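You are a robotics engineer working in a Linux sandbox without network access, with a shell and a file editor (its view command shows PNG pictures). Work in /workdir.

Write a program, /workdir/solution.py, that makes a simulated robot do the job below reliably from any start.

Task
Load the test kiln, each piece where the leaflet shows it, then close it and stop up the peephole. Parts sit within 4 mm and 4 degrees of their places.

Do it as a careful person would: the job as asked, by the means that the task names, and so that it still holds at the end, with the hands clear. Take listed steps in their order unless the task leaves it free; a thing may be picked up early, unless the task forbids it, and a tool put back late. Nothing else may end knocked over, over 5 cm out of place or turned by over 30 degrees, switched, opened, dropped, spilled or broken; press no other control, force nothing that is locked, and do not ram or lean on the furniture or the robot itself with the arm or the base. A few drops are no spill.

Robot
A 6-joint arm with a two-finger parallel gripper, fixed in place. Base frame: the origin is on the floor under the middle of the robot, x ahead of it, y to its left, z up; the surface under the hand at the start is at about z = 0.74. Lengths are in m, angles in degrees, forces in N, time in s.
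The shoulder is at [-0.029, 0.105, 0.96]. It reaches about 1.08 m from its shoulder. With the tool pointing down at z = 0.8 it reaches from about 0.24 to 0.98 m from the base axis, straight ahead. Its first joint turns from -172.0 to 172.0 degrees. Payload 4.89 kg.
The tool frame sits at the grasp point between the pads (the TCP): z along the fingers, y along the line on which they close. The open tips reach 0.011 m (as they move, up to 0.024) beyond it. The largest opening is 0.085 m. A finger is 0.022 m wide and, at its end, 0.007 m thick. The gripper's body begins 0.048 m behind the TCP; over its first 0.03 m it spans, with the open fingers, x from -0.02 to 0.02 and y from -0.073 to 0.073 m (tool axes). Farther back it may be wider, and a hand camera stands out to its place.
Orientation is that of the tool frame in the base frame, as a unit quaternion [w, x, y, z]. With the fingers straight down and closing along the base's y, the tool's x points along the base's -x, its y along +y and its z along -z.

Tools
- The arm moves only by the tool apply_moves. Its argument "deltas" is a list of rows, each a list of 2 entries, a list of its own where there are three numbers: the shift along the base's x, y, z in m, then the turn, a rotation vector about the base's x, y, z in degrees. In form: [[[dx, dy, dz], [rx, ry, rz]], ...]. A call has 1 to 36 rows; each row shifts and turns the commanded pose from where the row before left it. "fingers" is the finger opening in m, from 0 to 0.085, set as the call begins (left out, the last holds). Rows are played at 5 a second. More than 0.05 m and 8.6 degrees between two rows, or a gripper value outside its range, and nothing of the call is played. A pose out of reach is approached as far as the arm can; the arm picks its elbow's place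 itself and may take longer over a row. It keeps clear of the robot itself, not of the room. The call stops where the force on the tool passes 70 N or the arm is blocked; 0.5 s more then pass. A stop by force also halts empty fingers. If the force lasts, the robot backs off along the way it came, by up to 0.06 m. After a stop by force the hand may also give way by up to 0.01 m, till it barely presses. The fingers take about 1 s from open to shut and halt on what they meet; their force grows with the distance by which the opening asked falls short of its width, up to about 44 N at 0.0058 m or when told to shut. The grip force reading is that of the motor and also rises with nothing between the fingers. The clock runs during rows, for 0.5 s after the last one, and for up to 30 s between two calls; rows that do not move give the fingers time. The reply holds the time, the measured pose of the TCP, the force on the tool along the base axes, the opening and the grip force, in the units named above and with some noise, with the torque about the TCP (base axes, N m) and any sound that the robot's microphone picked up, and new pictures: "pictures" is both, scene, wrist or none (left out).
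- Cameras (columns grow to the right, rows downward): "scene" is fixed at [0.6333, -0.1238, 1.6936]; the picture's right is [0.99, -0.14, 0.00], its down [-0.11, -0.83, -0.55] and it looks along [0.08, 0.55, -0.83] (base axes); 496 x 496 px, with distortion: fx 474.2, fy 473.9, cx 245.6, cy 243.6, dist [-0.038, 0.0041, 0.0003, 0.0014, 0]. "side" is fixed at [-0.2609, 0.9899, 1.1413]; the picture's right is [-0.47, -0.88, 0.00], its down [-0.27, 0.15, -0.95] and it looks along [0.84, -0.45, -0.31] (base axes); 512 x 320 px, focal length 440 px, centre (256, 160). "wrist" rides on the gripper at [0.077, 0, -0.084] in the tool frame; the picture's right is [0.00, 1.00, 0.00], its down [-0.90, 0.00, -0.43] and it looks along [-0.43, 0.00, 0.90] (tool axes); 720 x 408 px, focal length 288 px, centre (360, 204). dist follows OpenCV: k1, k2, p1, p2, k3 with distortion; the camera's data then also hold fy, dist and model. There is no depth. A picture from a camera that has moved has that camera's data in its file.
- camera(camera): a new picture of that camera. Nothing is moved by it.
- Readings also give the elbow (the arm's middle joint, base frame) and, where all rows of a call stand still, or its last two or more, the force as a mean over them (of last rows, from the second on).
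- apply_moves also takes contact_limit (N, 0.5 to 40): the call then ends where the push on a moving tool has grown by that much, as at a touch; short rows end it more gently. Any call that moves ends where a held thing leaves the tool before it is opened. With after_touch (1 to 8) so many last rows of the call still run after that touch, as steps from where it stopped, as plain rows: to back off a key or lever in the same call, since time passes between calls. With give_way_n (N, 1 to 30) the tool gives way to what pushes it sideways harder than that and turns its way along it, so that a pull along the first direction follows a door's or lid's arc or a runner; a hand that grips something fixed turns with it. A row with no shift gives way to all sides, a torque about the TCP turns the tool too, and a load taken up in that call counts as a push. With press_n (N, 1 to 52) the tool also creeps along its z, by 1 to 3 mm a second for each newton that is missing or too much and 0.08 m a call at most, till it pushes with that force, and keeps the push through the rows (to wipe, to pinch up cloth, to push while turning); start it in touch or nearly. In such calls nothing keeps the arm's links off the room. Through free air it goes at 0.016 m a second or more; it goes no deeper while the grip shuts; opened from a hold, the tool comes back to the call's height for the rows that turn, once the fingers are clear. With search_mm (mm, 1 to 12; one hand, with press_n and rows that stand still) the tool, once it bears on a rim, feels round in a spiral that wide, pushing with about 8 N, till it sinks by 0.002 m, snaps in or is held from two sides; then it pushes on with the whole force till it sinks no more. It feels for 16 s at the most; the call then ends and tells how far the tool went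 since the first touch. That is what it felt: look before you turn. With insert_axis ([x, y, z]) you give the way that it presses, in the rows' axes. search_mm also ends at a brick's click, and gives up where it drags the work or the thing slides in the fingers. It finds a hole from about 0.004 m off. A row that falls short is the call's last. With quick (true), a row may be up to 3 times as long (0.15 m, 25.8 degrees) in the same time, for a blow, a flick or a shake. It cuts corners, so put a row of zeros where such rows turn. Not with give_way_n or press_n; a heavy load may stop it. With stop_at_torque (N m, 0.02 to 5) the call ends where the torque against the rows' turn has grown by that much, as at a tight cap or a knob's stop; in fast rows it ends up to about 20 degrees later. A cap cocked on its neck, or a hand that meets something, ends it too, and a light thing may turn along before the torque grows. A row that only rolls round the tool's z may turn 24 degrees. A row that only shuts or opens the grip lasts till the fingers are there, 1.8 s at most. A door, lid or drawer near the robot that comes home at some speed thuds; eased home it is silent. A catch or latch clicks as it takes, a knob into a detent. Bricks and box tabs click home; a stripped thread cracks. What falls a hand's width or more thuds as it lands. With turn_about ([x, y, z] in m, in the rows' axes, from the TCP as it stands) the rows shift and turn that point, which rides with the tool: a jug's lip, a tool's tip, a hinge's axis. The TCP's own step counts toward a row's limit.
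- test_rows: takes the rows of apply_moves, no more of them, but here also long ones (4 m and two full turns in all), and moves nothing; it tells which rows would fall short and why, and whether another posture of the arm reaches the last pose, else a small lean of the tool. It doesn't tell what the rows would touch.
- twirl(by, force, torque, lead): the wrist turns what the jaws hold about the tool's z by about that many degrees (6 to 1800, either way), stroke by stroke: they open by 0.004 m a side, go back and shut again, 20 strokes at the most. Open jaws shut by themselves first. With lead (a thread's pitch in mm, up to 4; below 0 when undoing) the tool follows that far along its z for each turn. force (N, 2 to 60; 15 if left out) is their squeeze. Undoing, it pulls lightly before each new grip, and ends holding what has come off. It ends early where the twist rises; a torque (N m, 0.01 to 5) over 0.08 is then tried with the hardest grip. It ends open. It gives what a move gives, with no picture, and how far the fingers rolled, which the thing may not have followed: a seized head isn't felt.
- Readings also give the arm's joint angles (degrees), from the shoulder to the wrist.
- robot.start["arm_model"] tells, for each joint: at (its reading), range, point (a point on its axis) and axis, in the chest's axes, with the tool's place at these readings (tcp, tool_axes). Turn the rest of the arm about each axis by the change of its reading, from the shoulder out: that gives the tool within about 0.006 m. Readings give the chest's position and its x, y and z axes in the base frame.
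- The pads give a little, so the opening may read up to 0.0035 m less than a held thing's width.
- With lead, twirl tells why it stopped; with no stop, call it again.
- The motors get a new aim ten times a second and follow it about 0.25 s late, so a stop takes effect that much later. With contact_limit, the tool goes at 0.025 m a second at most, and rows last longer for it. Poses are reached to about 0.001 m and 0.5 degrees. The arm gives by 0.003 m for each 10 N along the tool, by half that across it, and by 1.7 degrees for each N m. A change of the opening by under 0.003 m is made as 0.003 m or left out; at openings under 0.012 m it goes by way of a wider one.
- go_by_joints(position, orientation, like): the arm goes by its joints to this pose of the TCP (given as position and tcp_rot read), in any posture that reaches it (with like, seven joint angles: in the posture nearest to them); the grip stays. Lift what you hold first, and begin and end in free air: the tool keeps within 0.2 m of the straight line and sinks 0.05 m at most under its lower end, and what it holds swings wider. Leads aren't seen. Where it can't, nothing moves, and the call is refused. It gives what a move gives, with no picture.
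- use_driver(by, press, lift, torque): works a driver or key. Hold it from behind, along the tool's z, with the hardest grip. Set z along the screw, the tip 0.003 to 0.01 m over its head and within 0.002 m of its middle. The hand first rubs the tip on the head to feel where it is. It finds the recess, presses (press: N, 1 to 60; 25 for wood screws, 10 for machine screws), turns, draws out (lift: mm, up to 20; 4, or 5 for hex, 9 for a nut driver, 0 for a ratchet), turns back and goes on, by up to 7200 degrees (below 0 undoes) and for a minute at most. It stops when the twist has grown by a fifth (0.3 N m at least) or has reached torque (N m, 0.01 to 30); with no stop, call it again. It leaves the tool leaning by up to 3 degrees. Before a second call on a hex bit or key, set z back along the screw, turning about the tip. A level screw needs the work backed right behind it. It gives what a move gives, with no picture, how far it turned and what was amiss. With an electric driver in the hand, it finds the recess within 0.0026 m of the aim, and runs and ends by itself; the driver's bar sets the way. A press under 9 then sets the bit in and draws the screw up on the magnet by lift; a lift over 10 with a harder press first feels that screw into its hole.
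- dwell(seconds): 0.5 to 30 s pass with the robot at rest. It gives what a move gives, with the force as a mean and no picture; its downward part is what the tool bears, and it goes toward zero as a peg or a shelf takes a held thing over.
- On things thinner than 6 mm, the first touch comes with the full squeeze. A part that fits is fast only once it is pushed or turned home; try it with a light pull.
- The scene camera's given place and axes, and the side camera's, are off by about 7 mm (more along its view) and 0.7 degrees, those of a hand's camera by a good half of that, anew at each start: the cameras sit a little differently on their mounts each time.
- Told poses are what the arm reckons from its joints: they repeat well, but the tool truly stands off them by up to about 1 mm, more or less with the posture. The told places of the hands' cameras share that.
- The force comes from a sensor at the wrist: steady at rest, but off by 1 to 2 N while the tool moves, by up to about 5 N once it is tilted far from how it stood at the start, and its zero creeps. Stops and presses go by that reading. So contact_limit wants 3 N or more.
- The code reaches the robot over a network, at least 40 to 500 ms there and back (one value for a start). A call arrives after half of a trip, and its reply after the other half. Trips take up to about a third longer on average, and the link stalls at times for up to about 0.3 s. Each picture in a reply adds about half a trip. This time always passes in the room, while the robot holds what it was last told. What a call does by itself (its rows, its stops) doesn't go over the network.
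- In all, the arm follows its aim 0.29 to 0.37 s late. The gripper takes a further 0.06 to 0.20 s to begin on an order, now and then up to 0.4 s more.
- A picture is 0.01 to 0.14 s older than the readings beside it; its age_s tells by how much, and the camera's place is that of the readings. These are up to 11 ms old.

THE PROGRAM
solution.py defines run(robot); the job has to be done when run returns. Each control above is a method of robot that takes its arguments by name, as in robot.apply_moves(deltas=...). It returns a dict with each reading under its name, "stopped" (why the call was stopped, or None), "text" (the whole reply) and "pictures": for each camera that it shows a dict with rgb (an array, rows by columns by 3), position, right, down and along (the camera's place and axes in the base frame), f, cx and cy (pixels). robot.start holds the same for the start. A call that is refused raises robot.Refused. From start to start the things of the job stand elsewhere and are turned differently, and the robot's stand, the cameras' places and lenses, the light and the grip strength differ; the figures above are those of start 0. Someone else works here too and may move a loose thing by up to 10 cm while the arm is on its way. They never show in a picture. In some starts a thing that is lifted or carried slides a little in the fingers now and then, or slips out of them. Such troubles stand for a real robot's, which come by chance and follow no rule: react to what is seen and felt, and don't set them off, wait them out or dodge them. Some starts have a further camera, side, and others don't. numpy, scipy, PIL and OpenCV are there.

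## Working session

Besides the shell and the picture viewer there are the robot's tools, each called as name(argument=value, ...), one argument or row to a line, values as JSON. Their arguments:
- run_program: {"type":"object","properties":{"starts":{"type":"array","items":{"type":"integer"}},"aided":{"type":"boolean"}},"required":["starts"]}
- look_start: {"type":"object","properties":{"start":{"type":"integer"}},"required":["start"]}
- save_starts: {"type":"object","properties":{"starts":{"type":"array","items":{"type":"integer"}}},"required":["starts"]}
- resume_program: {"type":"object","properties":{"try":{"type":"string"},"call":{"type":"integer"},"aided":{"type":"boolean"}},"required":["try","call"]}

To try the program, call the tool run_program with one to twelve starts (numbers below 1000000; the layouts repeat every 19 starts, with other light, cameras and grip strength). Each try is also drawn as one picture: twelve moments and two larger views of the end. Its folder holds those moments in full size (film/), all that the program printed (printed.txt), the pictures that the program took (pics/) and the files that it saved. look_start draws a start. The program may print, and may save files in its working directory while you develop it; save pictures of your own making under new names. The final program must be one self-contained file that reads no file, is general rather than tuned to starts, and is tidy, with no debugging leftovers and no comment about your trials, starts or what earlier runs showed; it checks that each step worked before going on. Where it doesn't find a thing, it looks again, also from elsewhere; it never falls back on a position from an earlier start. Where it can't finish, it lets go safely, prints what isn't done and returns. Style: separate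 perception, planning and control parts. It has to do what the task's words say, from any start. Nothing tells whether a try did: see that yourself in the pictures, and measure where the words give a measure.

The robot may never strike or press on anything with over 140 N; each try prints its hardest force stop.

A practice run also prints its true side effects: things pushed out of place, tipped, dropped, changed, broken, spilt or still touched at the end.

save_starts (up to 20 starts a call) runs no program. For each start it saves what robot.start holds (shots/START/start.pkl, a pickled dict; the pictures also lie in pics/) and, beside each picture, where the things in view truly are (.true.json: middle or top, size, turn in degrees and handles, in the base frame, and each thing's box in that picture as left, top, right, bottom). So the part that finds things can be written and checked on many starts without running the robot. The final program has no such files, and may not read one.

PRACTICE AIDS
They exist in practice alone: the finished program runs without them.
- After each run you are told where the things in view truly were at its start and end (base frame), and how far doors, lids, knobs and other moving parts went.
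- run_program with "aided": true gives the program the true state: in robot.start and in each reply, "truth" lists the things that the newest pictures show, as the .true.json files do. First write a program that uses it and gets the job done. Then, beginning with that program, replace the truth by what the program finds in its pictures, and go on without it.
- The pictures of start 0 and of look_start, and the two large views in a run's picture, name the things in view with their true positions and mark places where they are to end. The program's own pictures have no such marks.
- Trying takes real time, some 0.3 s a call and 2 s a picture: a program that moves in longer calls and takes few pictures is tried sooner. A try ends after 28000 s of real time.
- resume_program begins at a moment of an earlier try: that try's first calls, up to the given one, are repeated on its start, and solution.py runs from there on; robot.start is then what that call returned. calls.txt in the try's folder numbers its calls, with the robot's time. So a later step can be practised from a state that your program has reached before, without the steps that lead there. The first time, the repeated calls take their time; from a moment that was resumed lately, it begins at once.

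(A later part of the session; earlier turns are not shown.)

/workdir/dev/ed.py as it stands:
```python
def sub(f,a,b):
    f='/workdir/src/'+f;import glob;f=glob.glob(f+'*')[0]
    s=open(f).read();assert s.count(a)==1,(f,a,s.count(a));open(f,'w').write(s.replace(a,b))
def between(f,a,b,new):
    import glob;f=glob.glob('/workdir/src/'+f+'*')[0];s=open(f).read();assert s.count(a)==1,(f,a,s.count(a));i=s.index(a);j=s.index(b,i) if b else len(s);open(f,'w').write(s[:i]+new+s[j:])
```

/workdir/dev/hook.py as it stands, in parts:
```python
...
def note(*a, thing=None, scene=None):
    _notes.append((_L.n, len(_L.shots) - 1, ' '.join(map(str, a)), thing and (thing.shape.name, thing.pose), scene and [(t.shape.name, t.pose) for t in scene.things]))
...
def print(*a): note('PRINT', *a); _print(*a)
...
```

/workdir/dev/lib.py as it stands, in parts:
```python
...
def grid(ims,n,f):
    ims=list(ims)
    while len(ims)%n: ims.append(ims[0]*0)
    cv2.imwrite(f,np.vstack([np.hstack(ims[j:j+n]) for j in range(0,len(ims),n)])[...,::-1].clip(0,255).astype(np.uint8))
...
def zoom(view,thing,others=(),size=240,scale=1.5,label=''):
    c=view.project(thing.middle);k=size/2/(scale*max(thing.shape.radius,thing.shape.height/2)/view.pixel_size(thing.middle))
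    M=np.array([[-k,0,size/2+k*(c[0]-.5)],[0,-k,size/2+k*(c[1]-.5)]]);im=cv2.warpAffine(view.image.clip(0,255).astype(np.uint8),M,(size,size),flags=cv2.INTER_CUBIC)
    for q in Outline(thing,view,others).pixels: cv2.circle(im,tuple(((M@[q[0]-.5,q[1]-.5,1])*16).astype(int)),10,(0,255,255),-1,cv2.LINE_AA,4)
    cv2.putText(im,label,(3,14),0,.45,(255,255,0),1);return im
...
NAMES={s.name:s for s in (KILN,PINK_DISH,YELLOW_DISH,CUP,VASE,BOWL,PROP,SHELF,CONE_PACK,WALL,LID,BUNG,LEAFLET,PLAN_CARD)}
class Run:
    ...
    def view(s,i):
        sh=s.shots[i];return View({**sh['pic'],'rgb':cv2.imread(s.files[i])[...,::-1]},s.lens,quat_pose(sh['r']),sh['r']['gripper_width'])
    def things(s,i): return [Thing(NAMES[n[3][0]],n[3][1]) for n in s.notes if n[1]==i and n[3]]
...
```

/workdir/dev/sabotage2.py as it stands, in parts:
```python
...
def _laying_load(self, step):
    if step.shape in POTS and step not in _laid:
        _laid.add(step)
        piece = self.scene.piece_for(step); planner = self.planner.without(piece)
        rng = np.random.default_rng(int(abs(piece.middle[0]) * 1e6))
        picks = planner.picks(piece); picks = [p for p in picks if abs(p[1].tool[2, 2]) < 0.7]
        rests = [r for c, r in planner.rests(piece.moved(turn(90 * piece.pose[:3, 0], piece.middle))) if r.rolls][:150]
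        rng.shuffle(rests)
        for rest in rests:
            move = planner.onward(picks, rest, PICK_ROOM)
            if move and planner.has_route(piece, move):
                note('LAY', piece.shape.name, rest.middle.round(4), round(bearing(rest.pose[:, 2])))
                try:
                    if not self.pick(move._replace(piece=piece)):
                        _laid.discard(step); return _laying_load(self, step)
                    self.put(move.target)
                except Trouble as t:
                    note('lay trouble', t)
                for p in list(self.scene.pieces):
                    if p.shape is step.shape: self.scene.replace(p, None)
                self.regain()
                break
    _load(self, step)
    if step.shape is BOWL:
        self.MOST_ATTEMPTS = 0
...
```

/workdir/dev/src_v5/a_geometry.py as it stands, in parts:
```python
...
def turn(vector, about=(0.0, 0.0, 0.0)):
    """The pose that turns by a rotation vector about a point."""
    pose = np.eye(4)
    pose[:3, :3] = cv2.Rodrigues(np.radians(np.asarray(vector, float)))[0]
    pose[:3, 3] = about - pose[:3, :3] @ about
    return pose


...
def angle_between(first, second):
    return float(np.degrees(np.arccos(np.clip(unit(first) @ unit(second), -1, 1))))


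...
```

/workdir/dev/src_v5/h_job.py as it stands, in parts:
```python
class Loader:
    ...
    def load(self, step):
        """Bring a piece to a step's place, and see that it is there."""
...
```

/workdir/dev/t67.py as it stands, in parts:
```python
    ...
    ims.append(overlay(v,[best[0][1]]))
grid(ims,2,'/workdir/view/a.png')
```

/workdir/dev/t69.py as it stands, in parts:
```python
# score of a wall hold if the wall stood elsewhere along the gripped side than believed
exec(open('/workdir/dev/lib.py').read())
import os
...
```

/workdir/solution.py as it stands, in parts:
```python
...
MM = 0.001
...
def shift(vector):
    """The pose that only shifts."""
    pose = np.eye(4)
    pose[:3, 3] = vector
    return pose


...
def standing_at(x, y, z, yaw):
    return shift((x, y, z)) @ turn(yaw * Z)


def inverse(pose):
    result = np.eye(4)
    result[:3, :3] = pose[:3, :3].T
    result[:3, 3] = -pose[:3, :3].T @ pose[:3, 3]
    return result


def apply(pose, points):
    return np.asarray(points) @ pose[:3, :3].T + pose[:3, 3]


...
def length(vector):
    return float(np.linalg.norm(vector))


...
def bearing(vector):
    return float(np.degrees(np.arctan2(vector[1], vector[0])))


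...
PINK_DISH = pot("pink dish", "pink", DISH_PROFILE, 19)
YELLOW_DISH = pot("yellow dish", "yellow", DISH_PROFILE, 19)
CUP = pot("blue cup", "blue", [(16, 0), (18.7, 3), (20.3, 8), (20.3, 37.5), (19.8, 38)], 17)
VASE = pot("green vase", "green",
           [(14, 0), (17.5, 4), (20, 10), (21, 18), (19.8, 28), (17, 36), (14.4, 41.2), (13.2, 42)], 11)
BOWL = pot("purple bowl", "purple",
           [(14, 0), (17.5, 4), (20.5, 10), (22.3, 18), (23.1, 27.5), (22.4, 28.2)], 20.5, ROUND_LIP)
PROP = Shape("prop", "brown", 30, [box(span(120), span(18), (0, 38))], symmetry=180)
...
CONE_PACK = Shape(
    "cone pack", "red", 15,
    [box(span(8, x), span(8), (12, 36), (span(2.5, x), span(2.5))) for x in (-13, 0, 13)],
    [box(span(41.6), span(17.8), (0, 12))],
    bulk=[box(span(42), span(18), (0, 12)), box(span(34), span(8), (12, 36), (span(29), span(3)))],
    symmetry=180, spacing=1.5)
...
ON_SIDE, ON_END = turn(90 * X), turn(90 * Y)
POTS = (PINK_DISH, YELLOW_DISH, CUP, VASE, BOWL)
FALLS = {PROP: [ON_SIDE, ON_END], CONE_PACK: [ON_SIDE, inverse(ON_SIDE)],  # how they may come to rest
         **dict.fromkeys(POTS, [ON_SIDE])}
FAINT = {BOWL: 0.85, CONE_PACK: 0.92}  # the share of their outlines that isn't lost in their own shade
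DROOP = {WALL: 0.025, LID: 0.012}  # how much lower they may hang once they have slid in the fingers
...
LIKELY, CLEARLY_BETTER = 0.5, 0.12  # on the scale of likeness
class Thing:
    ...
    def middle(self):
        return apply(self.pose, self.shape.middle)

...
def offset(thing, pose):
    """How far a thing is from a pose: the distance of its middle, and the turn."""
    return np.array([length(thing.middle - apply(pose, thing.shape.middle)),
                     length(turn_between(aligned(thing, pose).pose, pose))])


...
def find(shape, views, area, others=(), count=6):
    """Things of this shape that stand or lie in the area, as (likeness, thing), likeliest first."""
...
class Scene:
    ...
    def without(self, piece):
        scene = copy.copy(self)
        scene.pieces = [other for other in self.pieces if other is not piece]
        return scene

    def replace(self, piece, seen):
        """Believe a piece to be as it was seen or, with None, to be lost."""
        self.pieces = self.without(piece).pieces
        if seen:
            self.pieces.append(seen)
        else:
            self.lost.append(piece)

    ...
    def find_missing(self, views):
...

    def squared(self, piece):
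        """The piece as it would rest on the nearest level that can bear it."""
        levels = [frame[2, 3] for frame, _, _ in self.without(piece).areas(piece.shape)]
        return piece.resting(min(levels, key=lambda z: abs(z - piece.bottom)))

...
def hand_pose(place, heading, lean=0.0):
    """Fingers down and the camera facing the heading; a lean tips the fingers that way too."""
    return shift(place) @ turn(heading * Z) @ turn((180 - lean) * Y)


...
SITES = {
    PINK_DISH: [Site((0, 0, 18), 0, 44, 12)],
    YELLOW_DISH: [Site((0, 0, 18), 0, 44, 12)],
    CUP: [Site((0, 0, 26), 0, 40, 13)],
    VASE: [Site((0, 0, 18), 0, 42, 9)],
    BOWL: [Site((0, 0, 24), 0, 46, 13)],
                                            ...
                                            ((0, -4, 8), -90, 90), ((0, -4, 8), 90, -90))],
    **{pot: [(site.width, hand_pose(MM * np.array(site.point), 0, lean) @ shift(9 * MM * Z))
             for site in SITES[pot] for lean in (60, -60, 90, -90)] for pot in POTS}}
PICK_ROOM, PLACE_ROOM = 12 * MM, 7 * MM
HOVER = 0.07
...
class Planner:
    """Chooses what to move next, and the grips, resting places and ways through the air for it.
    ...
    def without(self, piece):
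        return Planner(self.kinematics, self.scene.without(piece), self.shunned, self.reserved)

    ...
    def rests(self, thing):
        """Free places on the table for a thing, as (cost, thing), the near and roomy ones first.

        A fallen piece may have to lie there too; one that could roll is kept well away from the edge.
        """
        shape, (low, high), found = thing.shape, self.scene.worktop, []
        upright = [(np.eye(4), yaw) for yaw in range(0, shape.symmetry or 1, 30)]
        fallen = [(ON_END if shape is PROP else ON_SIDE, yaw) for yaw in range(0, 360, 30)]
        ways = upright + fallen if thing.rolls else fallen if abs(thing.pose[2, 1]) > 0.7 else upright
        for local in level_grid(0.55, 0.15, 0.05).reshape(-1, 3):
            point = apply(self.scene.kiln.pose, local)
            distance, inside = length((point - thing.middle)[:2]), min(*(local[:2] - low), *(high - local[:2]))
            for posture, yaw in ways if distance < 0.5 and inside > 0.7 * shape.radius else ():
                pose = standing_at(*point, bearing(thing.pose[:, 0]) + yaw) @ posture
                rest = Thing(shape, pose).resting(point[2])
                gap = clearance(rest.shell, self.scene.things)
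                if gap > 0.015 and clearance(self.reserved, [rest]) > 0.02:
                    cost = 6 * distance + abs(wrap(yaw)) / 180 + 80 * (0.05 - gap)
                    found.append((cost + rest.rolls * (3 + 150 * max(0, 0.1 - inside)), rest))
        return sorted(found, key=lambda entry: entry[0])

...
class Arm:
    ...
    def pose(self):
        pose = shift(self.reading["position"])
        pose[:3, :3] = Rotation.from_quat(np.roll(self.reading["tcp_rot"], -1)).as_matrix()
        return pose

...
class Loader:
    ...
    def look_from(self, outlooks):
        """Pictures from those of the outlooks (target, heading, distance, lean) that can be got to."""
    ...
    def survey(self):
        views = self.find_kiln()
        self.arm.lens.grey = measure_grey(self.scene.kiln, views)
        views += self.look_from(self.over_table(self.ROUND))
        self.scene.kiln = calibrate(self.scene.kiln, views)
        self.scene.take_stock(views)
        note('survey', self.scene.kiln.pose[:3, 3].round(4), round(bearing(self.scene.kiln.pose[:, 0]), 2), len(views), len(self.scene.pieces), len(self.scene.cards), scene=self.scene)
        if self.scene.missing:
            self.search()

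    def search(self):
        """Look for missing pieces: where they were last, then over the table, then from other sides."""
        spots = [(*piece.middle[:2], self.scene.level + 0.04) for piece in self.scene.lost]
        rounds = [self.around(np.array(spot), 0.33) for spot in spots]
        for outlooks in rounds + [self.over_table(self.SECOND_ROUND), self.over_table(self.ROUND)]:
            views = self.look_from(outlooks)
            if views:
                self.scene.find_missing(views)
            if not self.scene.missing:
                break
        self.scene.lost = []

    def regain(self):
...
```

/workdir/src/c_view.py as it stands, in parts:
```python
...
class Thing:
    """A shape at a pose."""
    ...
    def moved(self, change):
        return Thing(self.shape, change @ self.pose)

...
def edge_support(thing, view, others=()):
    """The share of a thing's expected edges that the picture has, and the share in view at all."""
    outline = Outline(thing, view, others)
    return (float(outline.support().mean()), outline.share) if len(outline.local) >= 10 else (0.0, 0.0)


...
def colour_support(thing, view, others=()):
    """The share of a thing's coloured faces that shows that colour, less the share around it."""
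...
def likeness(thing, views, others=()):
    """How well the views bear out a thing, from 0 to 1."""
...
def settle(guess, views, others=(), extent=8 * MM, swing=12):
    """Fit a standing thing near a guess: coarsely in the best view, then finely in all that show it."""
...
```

```bash
cd /workdir && cat > dev/t70.py <<'EOF'
import pickle,sys,glob
for r in sorted(glob.glob(f'/workdir/runs/{sys.argv[1]}*')):
    d=pickle.load(open(r+'/log.pkl','rb'));on=None;print(r[-8:])
    for n,i,t,th,_ in d['notes']:
        if t.startswith('LAY'): on=t.split()[1]
        if on and not t.startswith(('doubt','hold','grip','touch')):
            tr=[(x['centre'],x.get('tilt')) for x in d['shots'][i]['truth'] if on in x['name']]
            print('  ',n,i,t[:70] if not t.startswith('move') else ' '.join(t.split()[:5])+(' relay' if 'relay' in t else ''),tr[0] if tr and t.startswith(('sight','found')) else '')
        if t.startswith('placed'): on=None
EOF
python dev/t70.py 045 | head -150
```

```text
start297
   22 10 LAY pink dish [0.6674 0.3149 0.7618] 163 
   24 11 sight pink dish 0.76 [0.0005 0.0009] ([0.555, 0.302, 0.751], 0)
   44 15 sight pink dish 0.0 [1.0000e-03 4.8306e+00] ([0.703, 0.301, 0.751], 0)
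   44 15 lay trouble the pink dish is not as it was put 
   49 17 found pink dish 0.82 [ 0.174 -0.04   0.011] 0 ([0.703, 0.301, 0.751], 0)
   49 17 move pink dish 0.6 0.0 
   51 18 sight pink dish 0.87 [0.0005 0.0009] ([0.703, 0.301, 0.751], 0)
   66 21 sight pink dish 0.64 [0.0005 0.0009] ([0.586, 0.475, 0.794], 0)
   66 21 placed pink dish [0.5 0. ] 
   66 21 LAY yellow dish [0.823  0.1103 0.7618] 73 
   68 22 sight yellow dish 0.8 [0.0009 0.0009] ([0.834, 0.021, 0.751], 0)
   83 25 sight yellow dish 0.0 [6.0000e-04 1.2975e+00] ([0.812, 0.077, 0.751], 0)
   83 25 lay trouble the yellow dish is not as it was put 
   87 27 found yellow dish 0.9 [ 0.41  -0.121  0.011] 0 ([0.812, 0.077, 0.751], 0)
   87 27 move yellow dish 1.1 0.0 
   89 28 sight yellow dish 0.87 [0.0003 0.0009] ([0.812, 0.077, 0.751], 0)
   104 31 sight yellow dish 0.77 [0.0001 0.0009] ([0.63, 0.43, 0.794], 0)
   104 31 placed yellow dish [0.1 0. ] 
   176 49 LAY green vase [0.4115 0.5367 0.7605] 39 
   178 50 sight green vase 0.56 [0.0013 0.0007] ([0.46, 0.541, 0.761], 0)
   193 53 sight green vase 0.48 [0.0086 2.8881] ([0.407, 0.543, 0.76], 94)
   193 53 lay trouble the green vase is not as it was put 
   197 55 found green vase 0.57 [-0.206 -0.078  0.021] 90 ([0.407, 0.543, 0.76], 94)
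   197 55 move green vase 40.4 20 relay 
   199 56 sight green vase 0.68 [6.0000e-04 1.0505e+00] ([0.407, 0.543, 0.76], 94)
   214 59 sight green vase 0.65 [3.0000e-04 1.0347e+00] ([0.418, 0.527, 0.76], 94)
   214 59 move green vase 11.8 6.2 
   216 60 sight green vase 0.53 [0.0021 0.7995] ([0.418, 0.527, 0.76], 94)
   231 63 sight green vase 0.6 [0.001  0.0008] ([0.655, 0.451, 0.851], 0)
   231 63 placed green vase [1. 0.] 
   231 63 LAY blue cup [0.3112 0.6078 0.7598] 134 
   233 64 sight blue cup 0.69 [0.0008 0.0009] ([0.59, 0.227, 0.759], 0)
   248 67 sight blue cup 0.62 [0.0028 0.0506] ([0.31, 0.606, 0.759], 89)
   252 69 found blue cup 0.54 [-0.322 -0.102  0.02 ] 90 ([0.31, 0.606, 0.759], 89)
   252 69 move blue cup 12.4 6.2 
   254 70 sight blue cup 0.52 [0.0018 1.1816] ([0.31, 0.606, 0.759], 89)
   269 73 sight blue cup 0.49 [0.0007 0.0009] ([0.606, 0.5, 0.849], 180)
   269 73 PRINT blue cup: the blue cup is not as it was put 
   273 75 found blue cup 0.53 [-0.035  0.032  0.109] 0 ([0.606, 0.5, 0.849], 180)
   273 75 move cone pack 2.9 1.0 
   276 76 sight cone pack 0.77 [0.0003 0.2182] ([0.606, 0.5, 0.849], 180)
   291 79 sight cone pack 0.74 [0.0006 0.1295] ([0.606, 0.5, 0.849], 180)
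   291 79 placed cone pack [0.6 0.1] 
   291 79 LAY purple bowl [0.6457 0.2624 0.7626] -78 
   293 80 sight purple bowl 0.67 [0.0004 0.001 ] ([0.815, 0.452, 0.754], 0)
   308 83 sight purple bowl 0.5 [0.0242 4.7985] ([0.634, 0.285, 0.754], 0)
   312 85 found purple bowl 0.92 [ 0.136 -0.1    0.014] 0 ([0.634, 0.285, 0.754], 0)
   312 85 move purple bowl 1.8 0.0 
   314 86 sight purple bowl 0.92 [0.0011 0.0009] ([0.634, 0.285, 0.754], 0)
   329 89 sight purple bowl 0.9 [0.0008 0.0009] ([0.56, 0.453, 0.844], 0)
   329 89 placed purple bowl [0.8 0. ] 
start298
   22 10 LAY pink dish [0.778  0.4258 0.7618] 128 
   24 11 sight pink dish 0.96 [0.0003 0.0013] ([0.599, 0.286, 0.751], 0)
   39 14 sight pink dish 0.39 [0.0192 9.613 ] ([0.8, 0.406, 0.751], 0)
   39 14 lay trouble the pink dish is not as it was put 
   43 16 found pink dish 0.86 [0.168 0.053 0.011] 0 ([0.8, 0.406, 0.751], 0)
   43 16 move pink dish 0.8 0.0 
   45 17 sight pink dish 0.87 [0.0002 0.0013] ([0.8, 0.406, 0.751], 0)
   60 20 sight pink dish 0.81 [0.0009 0.0013] ([0.622, 0.51, 0.794], 0)
   60 20 placed pink dish [0.9 0. ] 
   60 20 LAY yellow dish [0.8255 0.4423 0.7618] -62 
   62 21 sight yellow dish 0.83 [0.0011 0.0012] ([0.689, 0.26, 0.751], 0)
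   77 24 sight yellow dish 0.24 [ 0.0224 13.8749] ([0.806, 0.469, 0.751], 0)
   77 24 lay trouble the yellow dish is not as it was put 
   81 26 found yellow dish 0.83 [0.129 0.102 0.011] 0 ([0.806, 0.469, 0.751], 0)
   81 26 move yellow dish 2.2 0.0 
   83 27 sight yellow dish 0.9 [0.0004 0.0013] ([0.806, 0.469, 0.751], 0)
   98 30 sight yellow dish 0.81 [0.0003 0.0013] ([0.665, 0.466, 0.794], 0)
   98 30 placed yellow dish [0.3 0. ] 
   198 57 LAY blue cup [0.4147 0.5899 0.7598] -13 
   200 58 sight blue cup 0.84 [0.0004 0.0012] ([0.549, 0.339, 0.759], 0)
   216 61 sight blue cup 0.69 [0.0017 1.4548] ([0.416, 0.591, 0.759], 88)
   220 63 found blue cup 0.65 [-0.235 -0.088  0.02 ] 90 ([0.416, 0.591, 0.759], 88)
   220 63 move blue cup 35.0 20 
   223 64 sight blue cup 0.7 [5.000e-04 9.352e-01] ([0.416, 0.591, 0.759], 88)
   238 67 sight blue cup 0.91 [0.0005 0.0013] ([0.642, 0.536, 0.849], 0)
   238 67 placed blue cup [0.5 0. ] 
   256 71 LAY purple bowl [0.7856 0.3322 0.7626] -87 
   258 72 sight purple bowl 0.72 [0.0015 0.0013] ([0.748, 0.337, 0.754], 0)
   278 76 sight purple bowl 0.3 [1.80000e-02 1.80023e+01] ([0.783, 0.362, 0.754], 0)
   278 76 lay trouble the purple bowl is not as it was put 
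   282 78 found purple bowl 0.86 [0.188 0.011 0.014] 0 ([0.783, 0.362, 0.754], 0)
   282 78 move purple bowl 1.4 0.0 
   284 79 sight purple bowl 0.97 [0.0006 0.0013] ([0.783, 0.362, 0.754], 0)
   299 82 sight purple bowl 0.92 [0.0006 0.0013] ([0.595, 0.489, 0.844], 0)
   299 82 placed purple bowl [0.6 0. ] 
start299
   22 10 LAY pink dish [0.3495 0.6317 0.7617] 168 
   24 11 sight pink dish 0.84 [0.0007 0.002 ] ([0.496, 0.259, 0.751], 0)
   39 14 sight pink dish 0.24 [ 0.0196 14.0659] ([0.377, 0.619, 0.751], 0)
   39 14 lay trouble the pink dish is not as it was put 
   43 16 found pink dish 0.88 [-0.231  0.005  0.011] 0 ([0.377, 0.619, 0.751], 0)
   43 16 move pink dish 1.7 0.0 
   45 17 sight pink dish 0.86 [0.0003 0.0019] ([0.377, 0.619, 0.751], 0)
   60 20 sight pink dish 0.82 [0.0005 0.002 ] ([0.515, 0.475, 0.794], 0)
   60 20 placed pink dish [0.5 0. ] 
   60 20 LAY yellow dish [0.6457 0.3356 0.7617] -78 
   62 21 sight yellow dish 0.84 [0.0007 0.0019] ([0.745, 0.054, 0.751], 0)
   77 24 sight yellow dish 0.3 [0.0201 6.1741] ([0.65, 0.357, 0.751], 0)
   77 24 lay trouble the yellow dish is not as it was put 
   81 26 found yellow dish 0.87 [0.147 0.012 0.011] 0 ([0.65, 0.357, 0.751], 0)
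   81 26 move yellow dish 1.5 0.0 
   83 27 sight yellow dish 0.87 [0.0008 0.0019] ([0.65, 0.357, 0.751], 0)
   98 30 sight yellow dish 0.82 [0.0004 0.002 ] ([0.559, 0.431, 0.794], 0)
   98 30 placed yellow dish [0.4 0. ] 
   170 48 LAY green vase [0.6756 0.3612 0.7604] -99 
   172 49 sight green vase 0.6 [0.0017 0.0019] ([0.751, 0.386, 0.761], 0)
   187 52 sight green vase 0.66 [0.0019 0.6443] ([0.676, 0.36, 0.76], 94)
   193 54 found green vase 0.72 [0.164 0.032 0.021] 90 ([0.676, 0.36, 0.76], 94)
   193 54 move green vase 12.5 6.2 
   196 55 sight green vase 0.67 [0.0003 0.1777] ([0.676, 0.36, 0.76], 94)
   211 58 sight green vase 0.63 [0.0015 0.0019] ([0.585, 0.451, 0.851], 0)
   211 58 placed green vase [1.5 0. ] 
   211 58 LAY blue cup [0.7314 0.4096 0.7597] -24 
   213 59 sight blue cup 0.72 [0.0011 0.0019] ([0.875, 0.022, 0.759], 0)
   228 62 sight blue cup 0.75 [0.0046 0.5729] ([0.731, 0.405, 0.759], 89)
   232 64 found blue cup 0.85 [0.17  0.103 0.02 ] 90 ([0.731, 0.405, 0.759], 89)
   232 64 move blue cup 12.3 6.2 
   234 65 sight blue cup 0.81 [6.000e-04 9.537e-01] ([0.731, 0.405, 0.759], 89)
   249 68 sight blue cup 0.77 [0.0016 0.0019] ([0.535, 0.501, 0.849], 0)
   249 68 placed blue cup [1.6 0. ] 
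   266 72 LAY purple bowl [0.6321 0.3381 0.7625] -143 
   269 73 sight purple bowl 0.94 [0.0012 0.002 ] ([0.642, 0.274, 0.754], 0)
   284 76 sight purple bowl 0.37 [ 0.0162 12.5557] ([0.644, 0.359, 0.754], 0)
   284 76 lay trouble the purple bowl is not as it was put 
   288 78 found purple bowl 0.93 [0.142 0.01  0.014] 0 ([0.644, 0.359, 0.754], 0)
   288 78 move purple bowl 2.1 0.0 
   290 79 sight purple bowl 0.9 [0.0009 0.0019] ([0.644, 0.359, 0.754], 0)
   305 82 sight purple bowl 0.87 [0.0002 0.0019] ([0.489, 0.454, 0.844], 0)
   305 82 placed purple bowl [0.2 0. ] 
```

```bash
cd /workdir && cat > dev/t71.py <<'EOF'
exec(open('/workdir/dev/lib.py').read())
R=Run('045_start297');ims=[]
t=R.things(69)[0];f=t.moved(turn(180*Z,t.middle))
V=[R.view(i) for i in (68,69)]
f=settle(f,V)
for th in (t,f):
    print(round(likeness(th,V),2),[np.round(edge_support(th,v),2) for v in V],[round(colour_support(th,v),2) for v in V])
    ims+=[zoom(R.view(i),th) for i in (67,68,69,70)]
t=R.things(75)[0]
for i in (73,74,75): ims.append(zoom(R.view(i),t))
ims.append(zoom(R.view(64),R.things(64)[0]))
grid(ims,4,'/workdir/view/a.png')
EOF
python dev/t71.py | head
```

```text
0.54 [array([0.55, 1.  ]), array([0.52, 1.  ])] [0.99, 1.0]
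0.52 [array([0.56, 1.  ]), array([0.48, 1.  ])] [1.0, 1.0]
```

View /workdir/view/a.png

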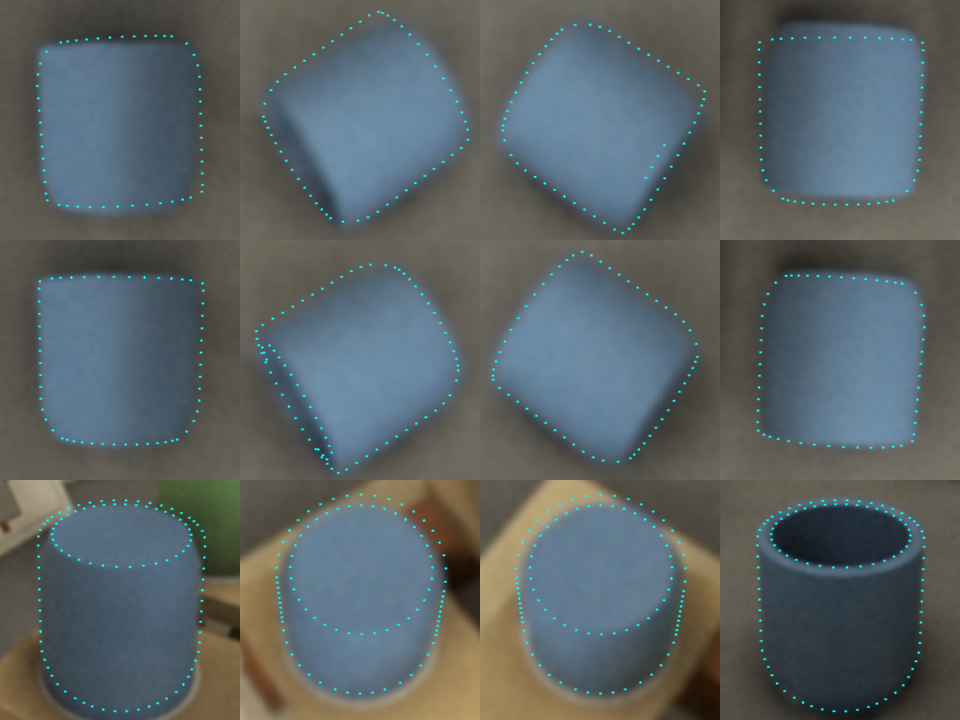

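```bash
cd /workdir && python - <<'EOF'
exec(open('/workdir/dev/ed.py').read())
sub('b','''POTS = (PINK_DISH, YELLOW_DISH, CUP, VASE, BOWL)
FALLS = {PROP: [ON_SIDE, ON_END], CONE_PACK: [ON_SIDE, inverse(ON_SIDE)],  # how they may come to rest
         **dict.fromkeys(POTS, [ON_SIDE])}
''','''FALLS = {PROP: [ON_SIDE, ON_END], CONE_PACK: [ON_SIDE, inverse(ON_SIDE)],  # how they may come to rest
         CUP: [ON_SIDE], VASE: [ON_SIDE]}
''')
sub('f','''    **{pot: [(site.width, hand_pose(MM * np.array(site.point), 0, lean) @ shift(9 * MM * Z))
             for site in SITES[pot] for lean in (60, -60, 90, -90)] for pot in POTS}}
''','''    **{shape: [(site.width, hand_pose(MM * np.array(site.point), 0, lean) @ shift(9 * MM * Z))
               for site in SITES[shape] for lean in (60, -60, 90, -90)] for shape in (CUP, VASE)}}
''')
sub('f','''            point = apply(self.scene.kiln.pose, local)
            distance, inside = length((point - thing.middle)[:2]), min(*(local[:2] - low), *(high - local[:2]))
''','''            point, inside = apply(self.scene.kiln.pose, local), min(*(local[:2] - low), *(high - local[:2]))
            distance = length((point - thing.middle)[:2])
''')
sub('d','''    def squared(self, piece):
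''','''    def find_anew(self, piece, views):
        """Try all postures of a piece where it is believed to be."""
        area = standing_at(*piece.middle[:2], piece.bottom, 0), 0.06, 0.06
        for score, thing in find(piece.shape, views, area, self.without(piece).things)[:1]:
            note('anew', piece.shape.name, round(score, 2), offset(thing, piece.pose).round(3), thing=thing)
            if score > 0.8 * LIKELY:
                self.replace(piece, thing)

    def squared(self, piece):
''')
sub('h','''        if self.scene.missing:
            self.search()

    def search''','''        self.search()

    def search''')
sub('h','''            views = self.look_from(outlooks)
            if views:
                self.scene.find_missing(views)
            if not self.scene.missing:
                break
        self.scene.lost = []
''','''            views = self.scene.missing and self.look_from(outlooks)
            if views:
                self.scene.find_missing(views)
        self.scene.lost = []
        for piece in [piece for piece in self.scene.pieces if piece.rolls]:
            self.tell_ends(piece)

    def tell_ends(self, piece):
        """Look at a fallen pot from both its ends, since mouth and foot look alike from above."""
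        views = self.look_from((piece.middle, bearing(piece.pose[:, 2]) + veer, 0.22, 36) for veer in (0, 180))
        if views:
            self.scene.find_anew(piece, views)
''')
sub('h','''        views = self.look_from((piece.middle, bearing(piece.pose[:, 2]) + veer, 0.22, 36) for veer in (0, 180))
''','''        axis = bearing(piece.pose[:, 2])
        views = self.look_from((piece.middle, axis + veer, 0.22, 36) for veer in (0, 180))
''')
s=open('/workdir/dev/sabotage2.py').read()
s=s.replace("step.shape in POTS and","step.shape in (CUP, VASE) and").replace("step.shape is BOWL","step.shape is CUP")
s=s.replace("        rng.shuffle(rests)\n","        rests = [r.moved(turn(rng.uniform(-15, 15) * Z, r.middle)) for r in rests]; rng.shuffle(rests)\n")
s+='''
_rests = Planner.rests
'''
open('/workdir/dev/sabotage2.py','w').write(s)
EOF
grep -n "lost" src/*.py | cut -c1-150; awk 'length>110' src/*.py | grep -v 'note('; cat src/*.py dev/sabotage2.py dev/hook.py > solution.py && python -c "import solution"; rm -rf __pycache__
```

```text
src/b_catalogue.py:141:FAINT = {BOWL: 0.85, CONE_PACK: 0.92}  # the share of their outlines that isn't lost in their own shade
src/d_scene.py:29:    """What is believed to stand where. `lost` has the last known poses of pieces that have gone.
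src/d_scene.py:36:        self.cards, self.pieces, self.lost = [], [], []
src/d_scene.py:58:        """Believe a piece to be as it was seen or, with None, to be lost."""
src/d_scene.py:63:            self.lost.append(piece)
src/f_plan.py:273:        things = [*self.scene.things, *self.scene.lost]
src/f_plan.py:299:        things = [*self.scene.things, *self.scene.lost]
src/h_job.py:125:        spots = [(*piece.middle[:2], self.scene.level + 0.04) for piece in self.scene.lost]
src/h_job.py:131:        self.scene.lost = []
src/h_job.py:147:            self.scene.lost.append(self.hold.thing.moved(self.arm.pose))
src/h_job.py:149:        if self.scene.lost:
```

run_program(
  starts=[297,300,301,302,303],
  aided=true,
)

```text
start 297: the program ran to its end; ended at 540 s after 215 calls; force stops 0; side effects: none; picture: runs/046_start297/film.png
truly, at the start (base frame, m): kiln prop middle [0.122, 0.667, 0.759], turned 129.0 degrees; kiln shelf middle [0.31, 0.575, 0.744], turned -47.0 degrees; kiln prop middle [0.234, 0.712, 0.759], turned -94.0 degrees; kiln shelf middle [0.401, 0.457, 0.744], turned -150.0 degrees; pink unfired dish middle [0.555, 0.302, 0.751], turned 148.0 degrees; yellow unfired dish middle [0.834, 0.021, 0.751], turned 27.0 degrees; blue unfired cup middle [0.59, 0.227, 0.759], turned 54.0 degrees; green unfired vase middle [0.46, 0.541, 0.761], turned -173.0 degrees; purple unfired bowl middle [0.815, 0.452, 0.754], turned -156.0 degrees; witness cone pack middle [0.907, 0.078, 0.758], turned -90.0 degrees; kiln wall section middle [0.431, 0.753, 0.795], turned -45.0 degrees; kiln lid middle [0.861, 0.241, 0.766], turned -36.0 degrees; peephole bung middle [0.718, 0.117, 0.752], turned -176.0 degrees
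truly, at the end (base frame, m): kiln prop middle [0.572, 0.418, 0.802], turned -45.0 degrees; kiln shelf middle [0.633, 0.427, 0.825], turned -45.0 degrees; kiln prop middle [0.643, 0.488, 0.802], turned 135.0 degrees; kiln shelf middle [0.583, 0.476, 0.825], turned 135.0 degrees; pink unfired dish middle [0.586, 0.474, 0.794], turned 119.0 degrees; yellow unfired dish middle [0.63, 0.431, 0.794], turned -21.0 degrees; blue unfired cup middle [0.607, 0.5, 0.849], turned -105.0 degrees; green unfired vase middle [0.655, 0.451, 0.851], turned -43.0 degrees; purple unfired bowl middle [0.815, 0.452, 0.754], turned -156.0 degrees; witness cone pack middle [0.907, 0.078, 0.758], turned -90.0 degrees; kiln wall section middle [0.431, 0.753, 0.795], turned -45.0 degrees; kiln lid middle [0.861, 0.241, 0.766], turned -36.0 degrees; peephole bung middle [0.718, 0.117, 0.752], turned -176.0 degrees; test kiln leaflet middle [0.822, 0.673, 0.873], turned -47.0 degrees
Given up (too many attempts). Not in place: cone pack, purple bowl, wall section, lid, bung.

start 300: the program ran to its end; ended at 515 s after 214 calls; force stops 0; side effects: none; picture: runs/046_start300/film.png
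truly, at the start (base frame, m): kiln prop middle [0.292, 0.666, 0.759], turned -53.0 degrees; kiln shelf middle [0.416, 0.625, 0.744], turned -44.0 degrees; kiln prop middle [0.376, 0.88, 0.759], turned -104.0 degrees; kiln shelf middle [0.472, 0.565, 0.744], turned -55.0 degrees; pink unfired dish middle [0.512, 0.46, 0.751], turned -16.0 degrees; yellow unfired dish middle [0.612, 0.335, 0.751], turned 79.0 degrees; blue unfired cup middle [0.717, 0.359, 0.759], turned -156.0 degrees; green unfired vase middle [0.784, 0.252, 0.761], turned -155.0 degrees; purple unfired bowl middle [0.888, 0.404, 0.754], turned -45.0 degrees; witness cone pack middle [0.775, 0.166, 0.758], turned 159.0 degrees; kiln wall section middle [0.539, 0.784, 0.795], turned -46.0 degrees; kiln lid middle [0.995, 0.236, 0.766], turned -127.0 degrees; peephole bung middle [0.906, 0.09, 0.752], turned -75.0 degrees
truly, at the end (base frame, m): kiln prop middle [0.715, 0.559, 0.802], turned 135.0 degrees; kiln shelf middle [0.703, 0.498, 0.825], turned -45.0 degrees; kiln prop middle [0.644, 0.487, 0.802], turned 135.0 degrees; kiln shelf middle [0.654, 0.548, 0.825], turned -45.0 degrees; pink unfired dish middle [0.657, 0.545, 0.794], turned -33.0 degrees; yellow unfired dish middle [0.701, 0.501, 0.794], turned 18.0 degrees; blue unfired cup middle [0.677, 0.572, 0.849], turned 20.0 degrees; green unfired vase middle [0.727, 0.523, 0.851], turned -136.0 degrees; purple unfired bowl middle [0.888, 0.404, 0.754], turned -45.0 degrees; witness cone pack middle [0.775, 0.166, 0.758], turned 159.0 degrees; kiln wall section middle [0.539, 0.784, 0.795], turned -46.0 degrees; kiln lid middle [0.995, 0.236, 0.766], turned -127.0 degrees; peephole bung middle [0.906, 0.09, 0.752], turned -75.0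 degrees; test kiln leaflet middle [0.911, 0.755, 0.873], turned -48.0 degrees
Given up (too many attempts). Not in place: cone pack, purple bowl, wall section, lid, bung.

start 301: the program ran to its end; ended at 602 s after 236 calls; force stops 0; side effects: none; picture: runs/046_start301/film.png
truly, at the start (base frame, m): kiln prop middle [0.394, 0.773, 0.759], turned -43.0 degrees; kiln shelf middle [0.451, 0.6, 0.744], turned -39.0 degrees; kiln prop middle [0.348, 0.681, 0.759], turned -30.0 degrees; kiln shelf middle [0.649, 0.657, 0.744], turned 102.0 degrees; pink unfired dish middle [0.769, 0.316, 0.751], turned -94.0 degrees; yellow unfired dish middle [0.597, 0.372, 0.751], turned 80.0 degrees; blue unfired cup middle [0.887, 0.101, 0.759], turned 90.0 degrees; green unfired vase middle [0.711, 0.239, 0.761], turned 180.0 degrees; purple unfired bowl middle [0.501, 0.544, 0.754], turned 147.0 degrees; witness cone pack middle [1.028, 0.134, 0.758], turned -121.0 degrees; kiln wall section middle [0.553, 0.873, 0.795], turned -32.0 degrees; kiln lid middle [0.982, 0.293, 0.766], turned 135.0 degrees; peephole bung middle [0.914, 0.162, 0.752], turned 63.0 degrees
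truly, at the end (base frame, m): kiln prop middle [0.678, 0.453, 0.802], turned 135.0 degrees; kiln shelf middle [0.739, 0.463, 0.825], turned -45.0 degrees; kiln prop middle [0.75, 0.524, 0.802], turned -45.0 degrees; kiln shelf middle [0.689, 0.512, 0.825], turned 135.0 degrees; pink unfired dish middle [0.693, 0.51, 0.794], turned -60.0 degrees; yellow unfired dish middle [0.736, 0.466, 0.794], turned -8.0 degrees; blue unfired cup middle [0.713, 0.537, 0.849], turned -48.0 degrees; green unfired vase middle [0.763, 0.487, 0.851], turned -169.0 degrees; purple unfired bowl middle [0.501, 0.544, 0.754], turned 147.0 degrees; witness cone pack middle [1.028, 0.134, 0.758], turned -121.0 degrees; kiln wall section middle [0.553, 0.873, 0.795], turned -32.0 degrees; kiln lid middle [0.982, 0.293, 0.766], turned 135.0 degrees; peephole bung middle [0.914, 0.162, 0.752], turned 63.0 degrees; test kiln leaflet middle [0.925, 0.663, 0.873], turned -49.0 degrees
yellow dish: the fingers did not shut on the piece
Given up (too many attempts). Not in place: cone pack, purple bowl, wall section, lid, bung.

start 302: the program ran to its end; ended at 578 s after 233 calls; force stops 0; side effects: none; picture: runs/046_start302/film.png
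truly, at the start (base frame, m): kiln prop middle [0.208, 0.658, 0.759], turned 133.0 degrees; kiln shelf middle [0.481, 0.633, 0.744], turned -51.0 degrees; kiln prop middle [0.327, 0.686, 0.759], turned 151.0 degrees; kiln shelf middle [0.442, 0.474, 0.744], turned -159.0 degrees; pink unfired dish middle [0.834, 0.1, 0.751], turned -165.0 degrees; yellow unfired dish middle [0.711, 0.325, 0.751], turned -112.0 degrees; blue unfired cup middle [0.728, 0.241, 0.759], turned 131.0 degrees; green unfired vase middle [0.533, 0.382, 0.761], turned -38.0 degrees; purple unfired bowl middle [0.846, 0.372, 0.754], turned -109.0 degrees; witness cone pack middle [0.799, 0.171, 0.758], turned -35.0 degrees; kiln wall section middle [0.461, 0.87, 0.795], turned 27.0 degrees; kiln lid middle [0.962, 0.262, 0.766], turned 147.0 degrees; peephole bung middle [0.873, 0.033, 0.752], turned -153.0 degrees
truly, at the end (base frame, m): kiln prop middle [0.607, 0.452, 0.802], turned -45.0 degrees; kiln shelf middle [0.618, 0.512, 0.825], turned -45.0 degrees; kiln prop middle [0.679, 0.524, 0.802], turned 135.0 degrees; kiln shelf middle [0.668, 0.462, 0.825], turned 135.0 degrees; pink unfired dish middle [0.621, 0.509, 0.794], turned -94.0 degrees; yellow unfired dish middle [0.665, 0.466, 0.794], turned -93.0 degrees; blue unfired cup middle [0.642, 0.535, 0.849], turned 128.0 degrees; green unfired vase middle [0.691, 0.487, 0.851], turned 0.0 degrees; purple unfired bowl middle [0.846, 0.372, 0.754], turned -109.0 degrees; witness cone pack middle [0.799, 0.171, 0.758], turned -35.0 degrees; kiln wall section middle [0.461, 0.87, 0.795], turned 27.0 degrees; kiln lid middle [0.962, 0.262, 0.766], turned 147.0 degrees; peephole bung middle [0.873, 0.033, 0.752], turned -153.0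 degrees; test kiln leaflet middle [0.882, 0.702, 0.873], turned -58.0 degrees
shelf: the fingers met something
Given up (too many attempts). Not in place: cone pack, purple bowl, wall section, lid, bung.

start 303: the program ran to its end; ended at 534 s after 218 calls; force stops 0; side effects: none; picture: runs/046_start303/film.png
truly, at the start (base frame, m): kiln prop middle [0.201, 0.832, 0.759], turned -37.0 degrees; kiln shelf middle [0.314, 0.653, 0.744], turned -46.0 degrees; kiln prop middle [0.207, 0.727, 0.759], turned -41.0 degrees; kiln shelf middle [0.361, 0.54, 0.744], turned 47.0 degrees; pink unfired dish middle [0.637, 0.294, 0.751], turned -112.0 degrees; yellow unfired dish middle [0.674, 0.463, 0.751], turned -128.0 degrees; blue unfired cup middle [0.795, 0.178, 0.759], turned 146.0 degrees; green unfired vase middle [0.467, 0.443, 0.761], turned -38.0 degrees; purple unfired bowl middle [0.553, 0.357, 0.754], turned -61.0 degrees; witness cone pack middle [0.748, 0.462, 0.758], turned 45.0 degrees; kiln wall section middle [0.41, 0.827, 0.795], turned -53.0 degrees; kiln lid middle [0.85, 0.356, 0.766], turned -44.0 degrees; peephole bung middle [0.913, 0.192, 0.752], turned 41.0 degrees
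truly, at the end (base frame, m): kiln prop middle [0.537, 0.522, 0.802], turned 135.0 degrees; kiln shelf middle [0.597, 0.534, 0.825], turned -45.0 degrees; kiln prop middle [0.608, 0.594, 0.802], turned 135.0 degrees; kiln shelf middle [0.548, 0.583, 0.825], turned -45.0 degrees; pink unfired dish middle [0.552, 0.581, 0.794], turned -64.0 degrees; yellow unfired dish middle [0.595, 0.537, 0.794], turned -115.0 degrees; blue unfired cup middle [0.573, 0.606, 0.849], turned -93.0 degrees; green unfired vase middle [0.62, 0.558, 0.851], turned -15.0 degrees; purple unfired bowl middle [0.553, 0.357, 0.754], turned -61.0 degrees; witness cone pack middle [0.748, 0.462, 0.758], turned 45.0 degrees; kiln wall section middle [0.41, 0.827, 0.795], turned -53.0 degrees; kiln lid middle [0.85, 0.356, 0.766], turned -44.0 degrees; peephole bung middle [0.913, 0.192, 0.752], turned 41.0 degrees; test kiln leaflet middle [0.763, 0.843, 0.873], turned -41.0 degrees
Given up (too many attempts). Not in place: cone pack, purple bowl, wall section, lid, bung.
```

```bash
cd /workdir; sed -i "s/('sight','found')/('sight','found','anew')/" dev/t70.py; python dev/t70.py 046 | cut -c1-130 | head -130
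```

```text
start297
   128 36 LAY green vase [0.3744 0.5198 0.7602] -172 
   130 37 sight green vase 0.58 [0.002 0.001] ([0.46, 0.541, 0.761], 0)
   145 40 sight green vase 0.56 [0.0024 1.263 ] ([0.374, 0.522, 0.76], 94)
   150 42 found green vase 0.63 [-0.215 -0.116  0.021] 90 ([0.374, 0.522, 0.76], 94)
   154 44 anew green vase 0.58 [1.000e-03 4.298e+00] ([0.374, 0.522, 0.76], 94)
   154 44 move green vase 11.8 6.5 
   156 45 sight green vase 0.6 [0.0009 0.5795] ([0.374, 0.522, 0.76], 94)
   171 48 sight green vase 0.85 [0.0012 0.0011] ([0.655, 0.451, 0.851], 0)
   171 48 placed green vase [1.2 0. ] 
   171 48 LAY blue cup [0.3092 0.5821 0.7595] -144 
   173 49 sight blue cup 0.92 [0.0007 0.0011] ([0.59, 0.227, 0.759], 0)
   188 52 sight blue cup 0.59 [0.005  0.0174] ([0.306, 0.585, 0.759], 89)
   192 54 found blue cup 0.68 [-0.307 -0.12   0.02 ] 90 ([0.306, 0.585, 0.759], 89)
   196 56 anew blue cup 0.68 [0.001 0.67 ] ([0.306, 0.585, 0.759], 89)
   196 56 move blue cup 12.0 6.5 
   198 57 sight blue cup 0.61 [2.000e-04 5.754e-01] ([0.306, 0.585, 0.759], 89)
   213 60 sight blue cup 0.86 [0.0008 0.0011] ([0.607, 0.5, 0.849], 0)
   213 60 placed blue cup [0.8 0. ] 
start300
   128 36 LAY green vase [0.8503 0.2963 0.7606] 110 
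   130 37 sight green vase 0.65 [0.0018 0.0011] ([0.784, 0.252, 0.761], 0)
   145 40 sight green vase 0.69 [0.0043 0.7797] ([0.846, 0.296, 0.76], 93)
   149 42 found green vase 0.69 [ 0.279 -0.042  0.021] 90 ([0.846, 0.296, 0.76], 93)
   153 44 anew green vase 0.68 [0.002 0.174] ([0.846, 0.296, 0.76], 93)
   153 44 move green vase 12.1 6.2 
   155 45 sight green vase 0.7 [0.0024 0.5619] ([0.846, 0.296, 0.76], 93)
   170 48 sight green vase 0.61 [0.0009 0.0011] ([0.727, 0.523, 0.851], 0)
   170 48 placed green vase [0.9 0. ] 
   170 48 LAY blue cup [0.3426 0.6937 0.76  ] -155 
   172 49 sight blue cup 0.94 [0.0003 0.0011] ([0.717, 0.359, 0.759], 0)
   187 52 sight blue cup 0.65 [0.0011 0.0559] ([0.343, 0.693, 0.759], 88)
   191 54 found blue cup 0.66 [-0.358 -0.117  0.02 ] 90 ([0.343, 0.693, 0.759], 88)
   195 56 anew blue cup 0.69 [1.000e-03 1.112e+00] ([0.343, 0.693, 0.759], 88)
   195 56 move blue cup 12.3 6.5 
   197 57 sight blue cup 0.67 [1.000e-04 6.103e-01] ([0.343, 0.693, 0.759], 88)
   212 60 sight blue cup 0.92 [0.0002 0.0011] ([0.677, 0.572, 0.849], 0)
   212 60 placed blue cup [0.2 0. ] 
start301
   146 41 LAY green vase [0.487  0.643  0.7609] 141 
   148 42 sight green vase 0.61 [0.0024 0.002 ] ([0.711, 0.239, 0.761], 0)
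   163 45 sight green vase 0.69 [0.0039 0.6834] ([0.483, 0.641, 0.76], 93)
   167 47 found green vase 0.8 [-0.272 -0.056  0.021] 95 ([0.483, 0.641, 0.76], 93)
   171 49 anew green vase 0.64 [2.00e-03 5.75e+00] ([0.483, 0.641, 0.76], 93)
   171 49 move green vase 11.9 6.2 
   173 50 sight green vase 0.68 [2.3000e-03 2.5474e+00] ([0.483, 0.641, 0.76], 93)
   188 53 sight green vase 0.61 [0.0036 0.0021] ([0.763, 0.487, 0.851], 0)
   188 53 move green vase 0.5 0.0 
   190 54 sight green vase 0.81 [0.003  0.0001] ([0.763, 0.487, 0.851], 0)
   191 54 placed green vase [0.8 0. ] 
   191 54 LAY blue cup [0.7313 0.2443 0.7602] 167 
   193 55 sight blue cup 0.92 [0.0005 0.002 ] ([0.887, 0.101, 0.759], 0)
   208 58 sight blue cup 0.7 [0.0017 0.2471] ([0.731, 0.244, 0.759], 88)
   212 60 found blue cup 0.81 [ 0.185 -0.161  0.02 ] 90 ([0.731, 0.244, 0.759], 88)
   216 62 anew blue cup 0.67 [1.000e-03 1.678e+00] ([0.731, 0.244, 0.759], 88)
   216 62 move blue cup 12.2 6.5 
   218 63 sight blue cup 0.69 [3.000e-04 4.601e-01] ([0.731, 0.244, 0.759], 88)
   233 66 sight blue cup 0.95 [0.0007 0.002 ] ([0.713, 0.537, 0.849], 0)
   233 66 placed blue cup [0.7 0. ] 
start302
   144 41 LAY green vase [0.4534 0.5769 0.7605] -126 
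   146 42 sight green vase 0.86 [0.0005 0.0026] ([0.533, 0.382, 0.761], 0)
   161 45 sight green vase 0.62 [0.0014 0.7029] ([0.453, 0.577, 0.76], 94)
   165 47 found green vase 0.64 [-0.198 -0.071  0.021] 90 ([0.453, 0.577, 0.76], 94)
   169 49 anew green vase 0.61 [1.00000e-03 1.73572e+02] ([0.453, 0.577, 0.76], 94)
   169 49 move green vase 11.9 6.5 
   171 50 sight green vase 0.64 [7.00e-04 9.91e-01] ([0.453, 0.577, 0.76], 94)
   186 53 sight green vase 0.85 [0.0008 0.0027] ([0.691, 0.487, 0.851], 0)
   186 53 placed green vase [0.8 0. ] 
   186 53 LAY blue cup [0.7305 0.3124 0.7598] 162 
   188 54 sight blue cup 0.77 [0.0012 0.0025] ([0.728, 0.241, 0.759], 0)
   203 57 sight blue cup 0.68 [0.0074 1.9199] ([0.733, 0.32, 0.759], 88)
   207 59 found blue cup 0.78 [ 0.182 -0.055  0.02 ] 90 ([0.733, 0.32, 0.759], 88)
   211 61 anew blue cup 0.71 [0.    0.139] ([0.733, 0.32, 0.759], 88)
   211 61 move blue cup 13.6 6.2 
   213 62 sight blue cup 0.68 [5.000e-04 6.168e-01] ([0.733, 0.32, 0.759], 88)
   228 65 sight blue cup 0.8 [0.0024 0.0026] ([0.642, 0.535, 0.849], 0)
   228 65 move blue cup 1.4 0.0 
   230 66 sight blue cup 0.87 [0.0015 0.0001] ([0.642, 0.535, 0.849], 0)
   231 66 placed blue cup [0.9 0. ] 
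start303
   130 36 LAY green vase [0.2235 0.7498 0.761 ] -92 
   132 37 sight green vase 0.88 [0.0003 0.0009] ([0.467, 0.443, 0.761], 0)
   147 40 sight green vase 0.6 [0.0104 2.3887] ([0.233, 0.749, 0.76], 94)
   152 42 found green vase 0.68 [-0.374 -0.105  0.021] 90 ([0.233, 0.749, 0.76], 94)
   156 44 anew green vase 0.6 [2.000e-03 5.169e+00] ([0.233, 0.749, 0.76], 94)
   156 44 move green vase 11.7 6.5 
   158 45 sight green vase 0.62 [0.0026 0.6175] ([0.233, 0.749, 0.76], 94)
   174 48 sight green vase 0.89 [0.0006 0.0011] ([0.62, 0.558, 0.851], 0)
   174 48 placed green vase [0.6 0. ] 
   174 48 LAY blue cup [0.7009 0.2618 0.7603] -144 
   176 49 sight blue cup 0.89 [0.0007 0.0011] ([0.795, 0.178, 0.759], 0)
   191 52 sight blue cup 0.61 [0.0014 0.1046] ([0.702, 0.261, 0.759], 88)
   195 54 found blue cup 0.86 [ 0.301 -0.119  0.02 ] 90 ([0.702, 0.261, 0.759], 88)
   199 56 anew blue cup 0.51 [5.00000e-03 1.78931e+02] ([0.702, 0.261, 0.759], 88)
   199 56 move blue cup 12.2 6.2 
   201 57 sight blue cup 0.57 [0.0043 1.0616] ([0.702, 0.261, 0.759], 88)
   216 60 sight blue cup 0.53 [0.0019 0.0011] ([0.573, 0.606, 0.849], 180)
   216 60 placed blue cup [1.9 0. ] 
```

```bash
cd /workdir && cat > dev/t72.py <<'EOF'
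exec(open('/workdir/dev/lib.py').read())
ims=[]
for s in (297,300,301,302,303):
    R=Run(f'046_start{s}')
    for n,i,t,th,_ in R.notes:
        if t.startswith('anew'):
            t=Thing(NAMES[th[0]],th[1]);V=[R.view(j) for j in (i-1,i)]
            if s==303 and t.shape is CUP: t=R.things(i-2)[0]
            t=settle(t,V);f=settle(t.moved(turn(180*Z,t.middle)),V)
            print(s,t.shape.name,round(likeness(t,V),2),round(likeness(f,V),2),[round(likeness(x,[v]),2) for v in V for x in (t,f)],[round(angle_between(v.eye-t.middle,Z)) for v in V])
            ims+=[zoom(v,t,size=170) for v in V]+[zoom(v,f,size=170) for v in V]
grid(ims,8,'/workdir/view/a.png')
EOF
python dev/t72.py | head -20
```

```text
297 green vase 0.63 0.48 [0.67, 0.43, 0.58, 0.53] [47, 47]
297 blue cup 0.67 0.45 [0.65, 0.51, 0.7, 0.38] [47, 47]
300 green vase 0.68 0.56 [0.79, 0.45, 0.56, 0.67] [47, 47]
300 blue cup 0.71 0.3 [0.73, 0.36, 0.69, 0.24] [47, 47]
301 green vase 0.66 0.51 [0.68, 0.43, 0.65, 0.6] [47, 47]
301 blue cup 0.69 0.52 [0.63, 0.39, 0.75, 0.65] [47, 47]
302 green vase 0.62 0.51 [0.64, 0.63, 0.61, 0.39] [46, 46]
302 blue cup 0.72 0.46 [0.75, 0.5, 0.69, 0.43] [47, 47]
303 green vase 0.61 0.54 [0.69, 0.41, 0.53, 0.67] [38, 47]
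303 blue cup 0.64 0.42 [0.67, 0.53, 0.62, 0.32] [46, 46]
```

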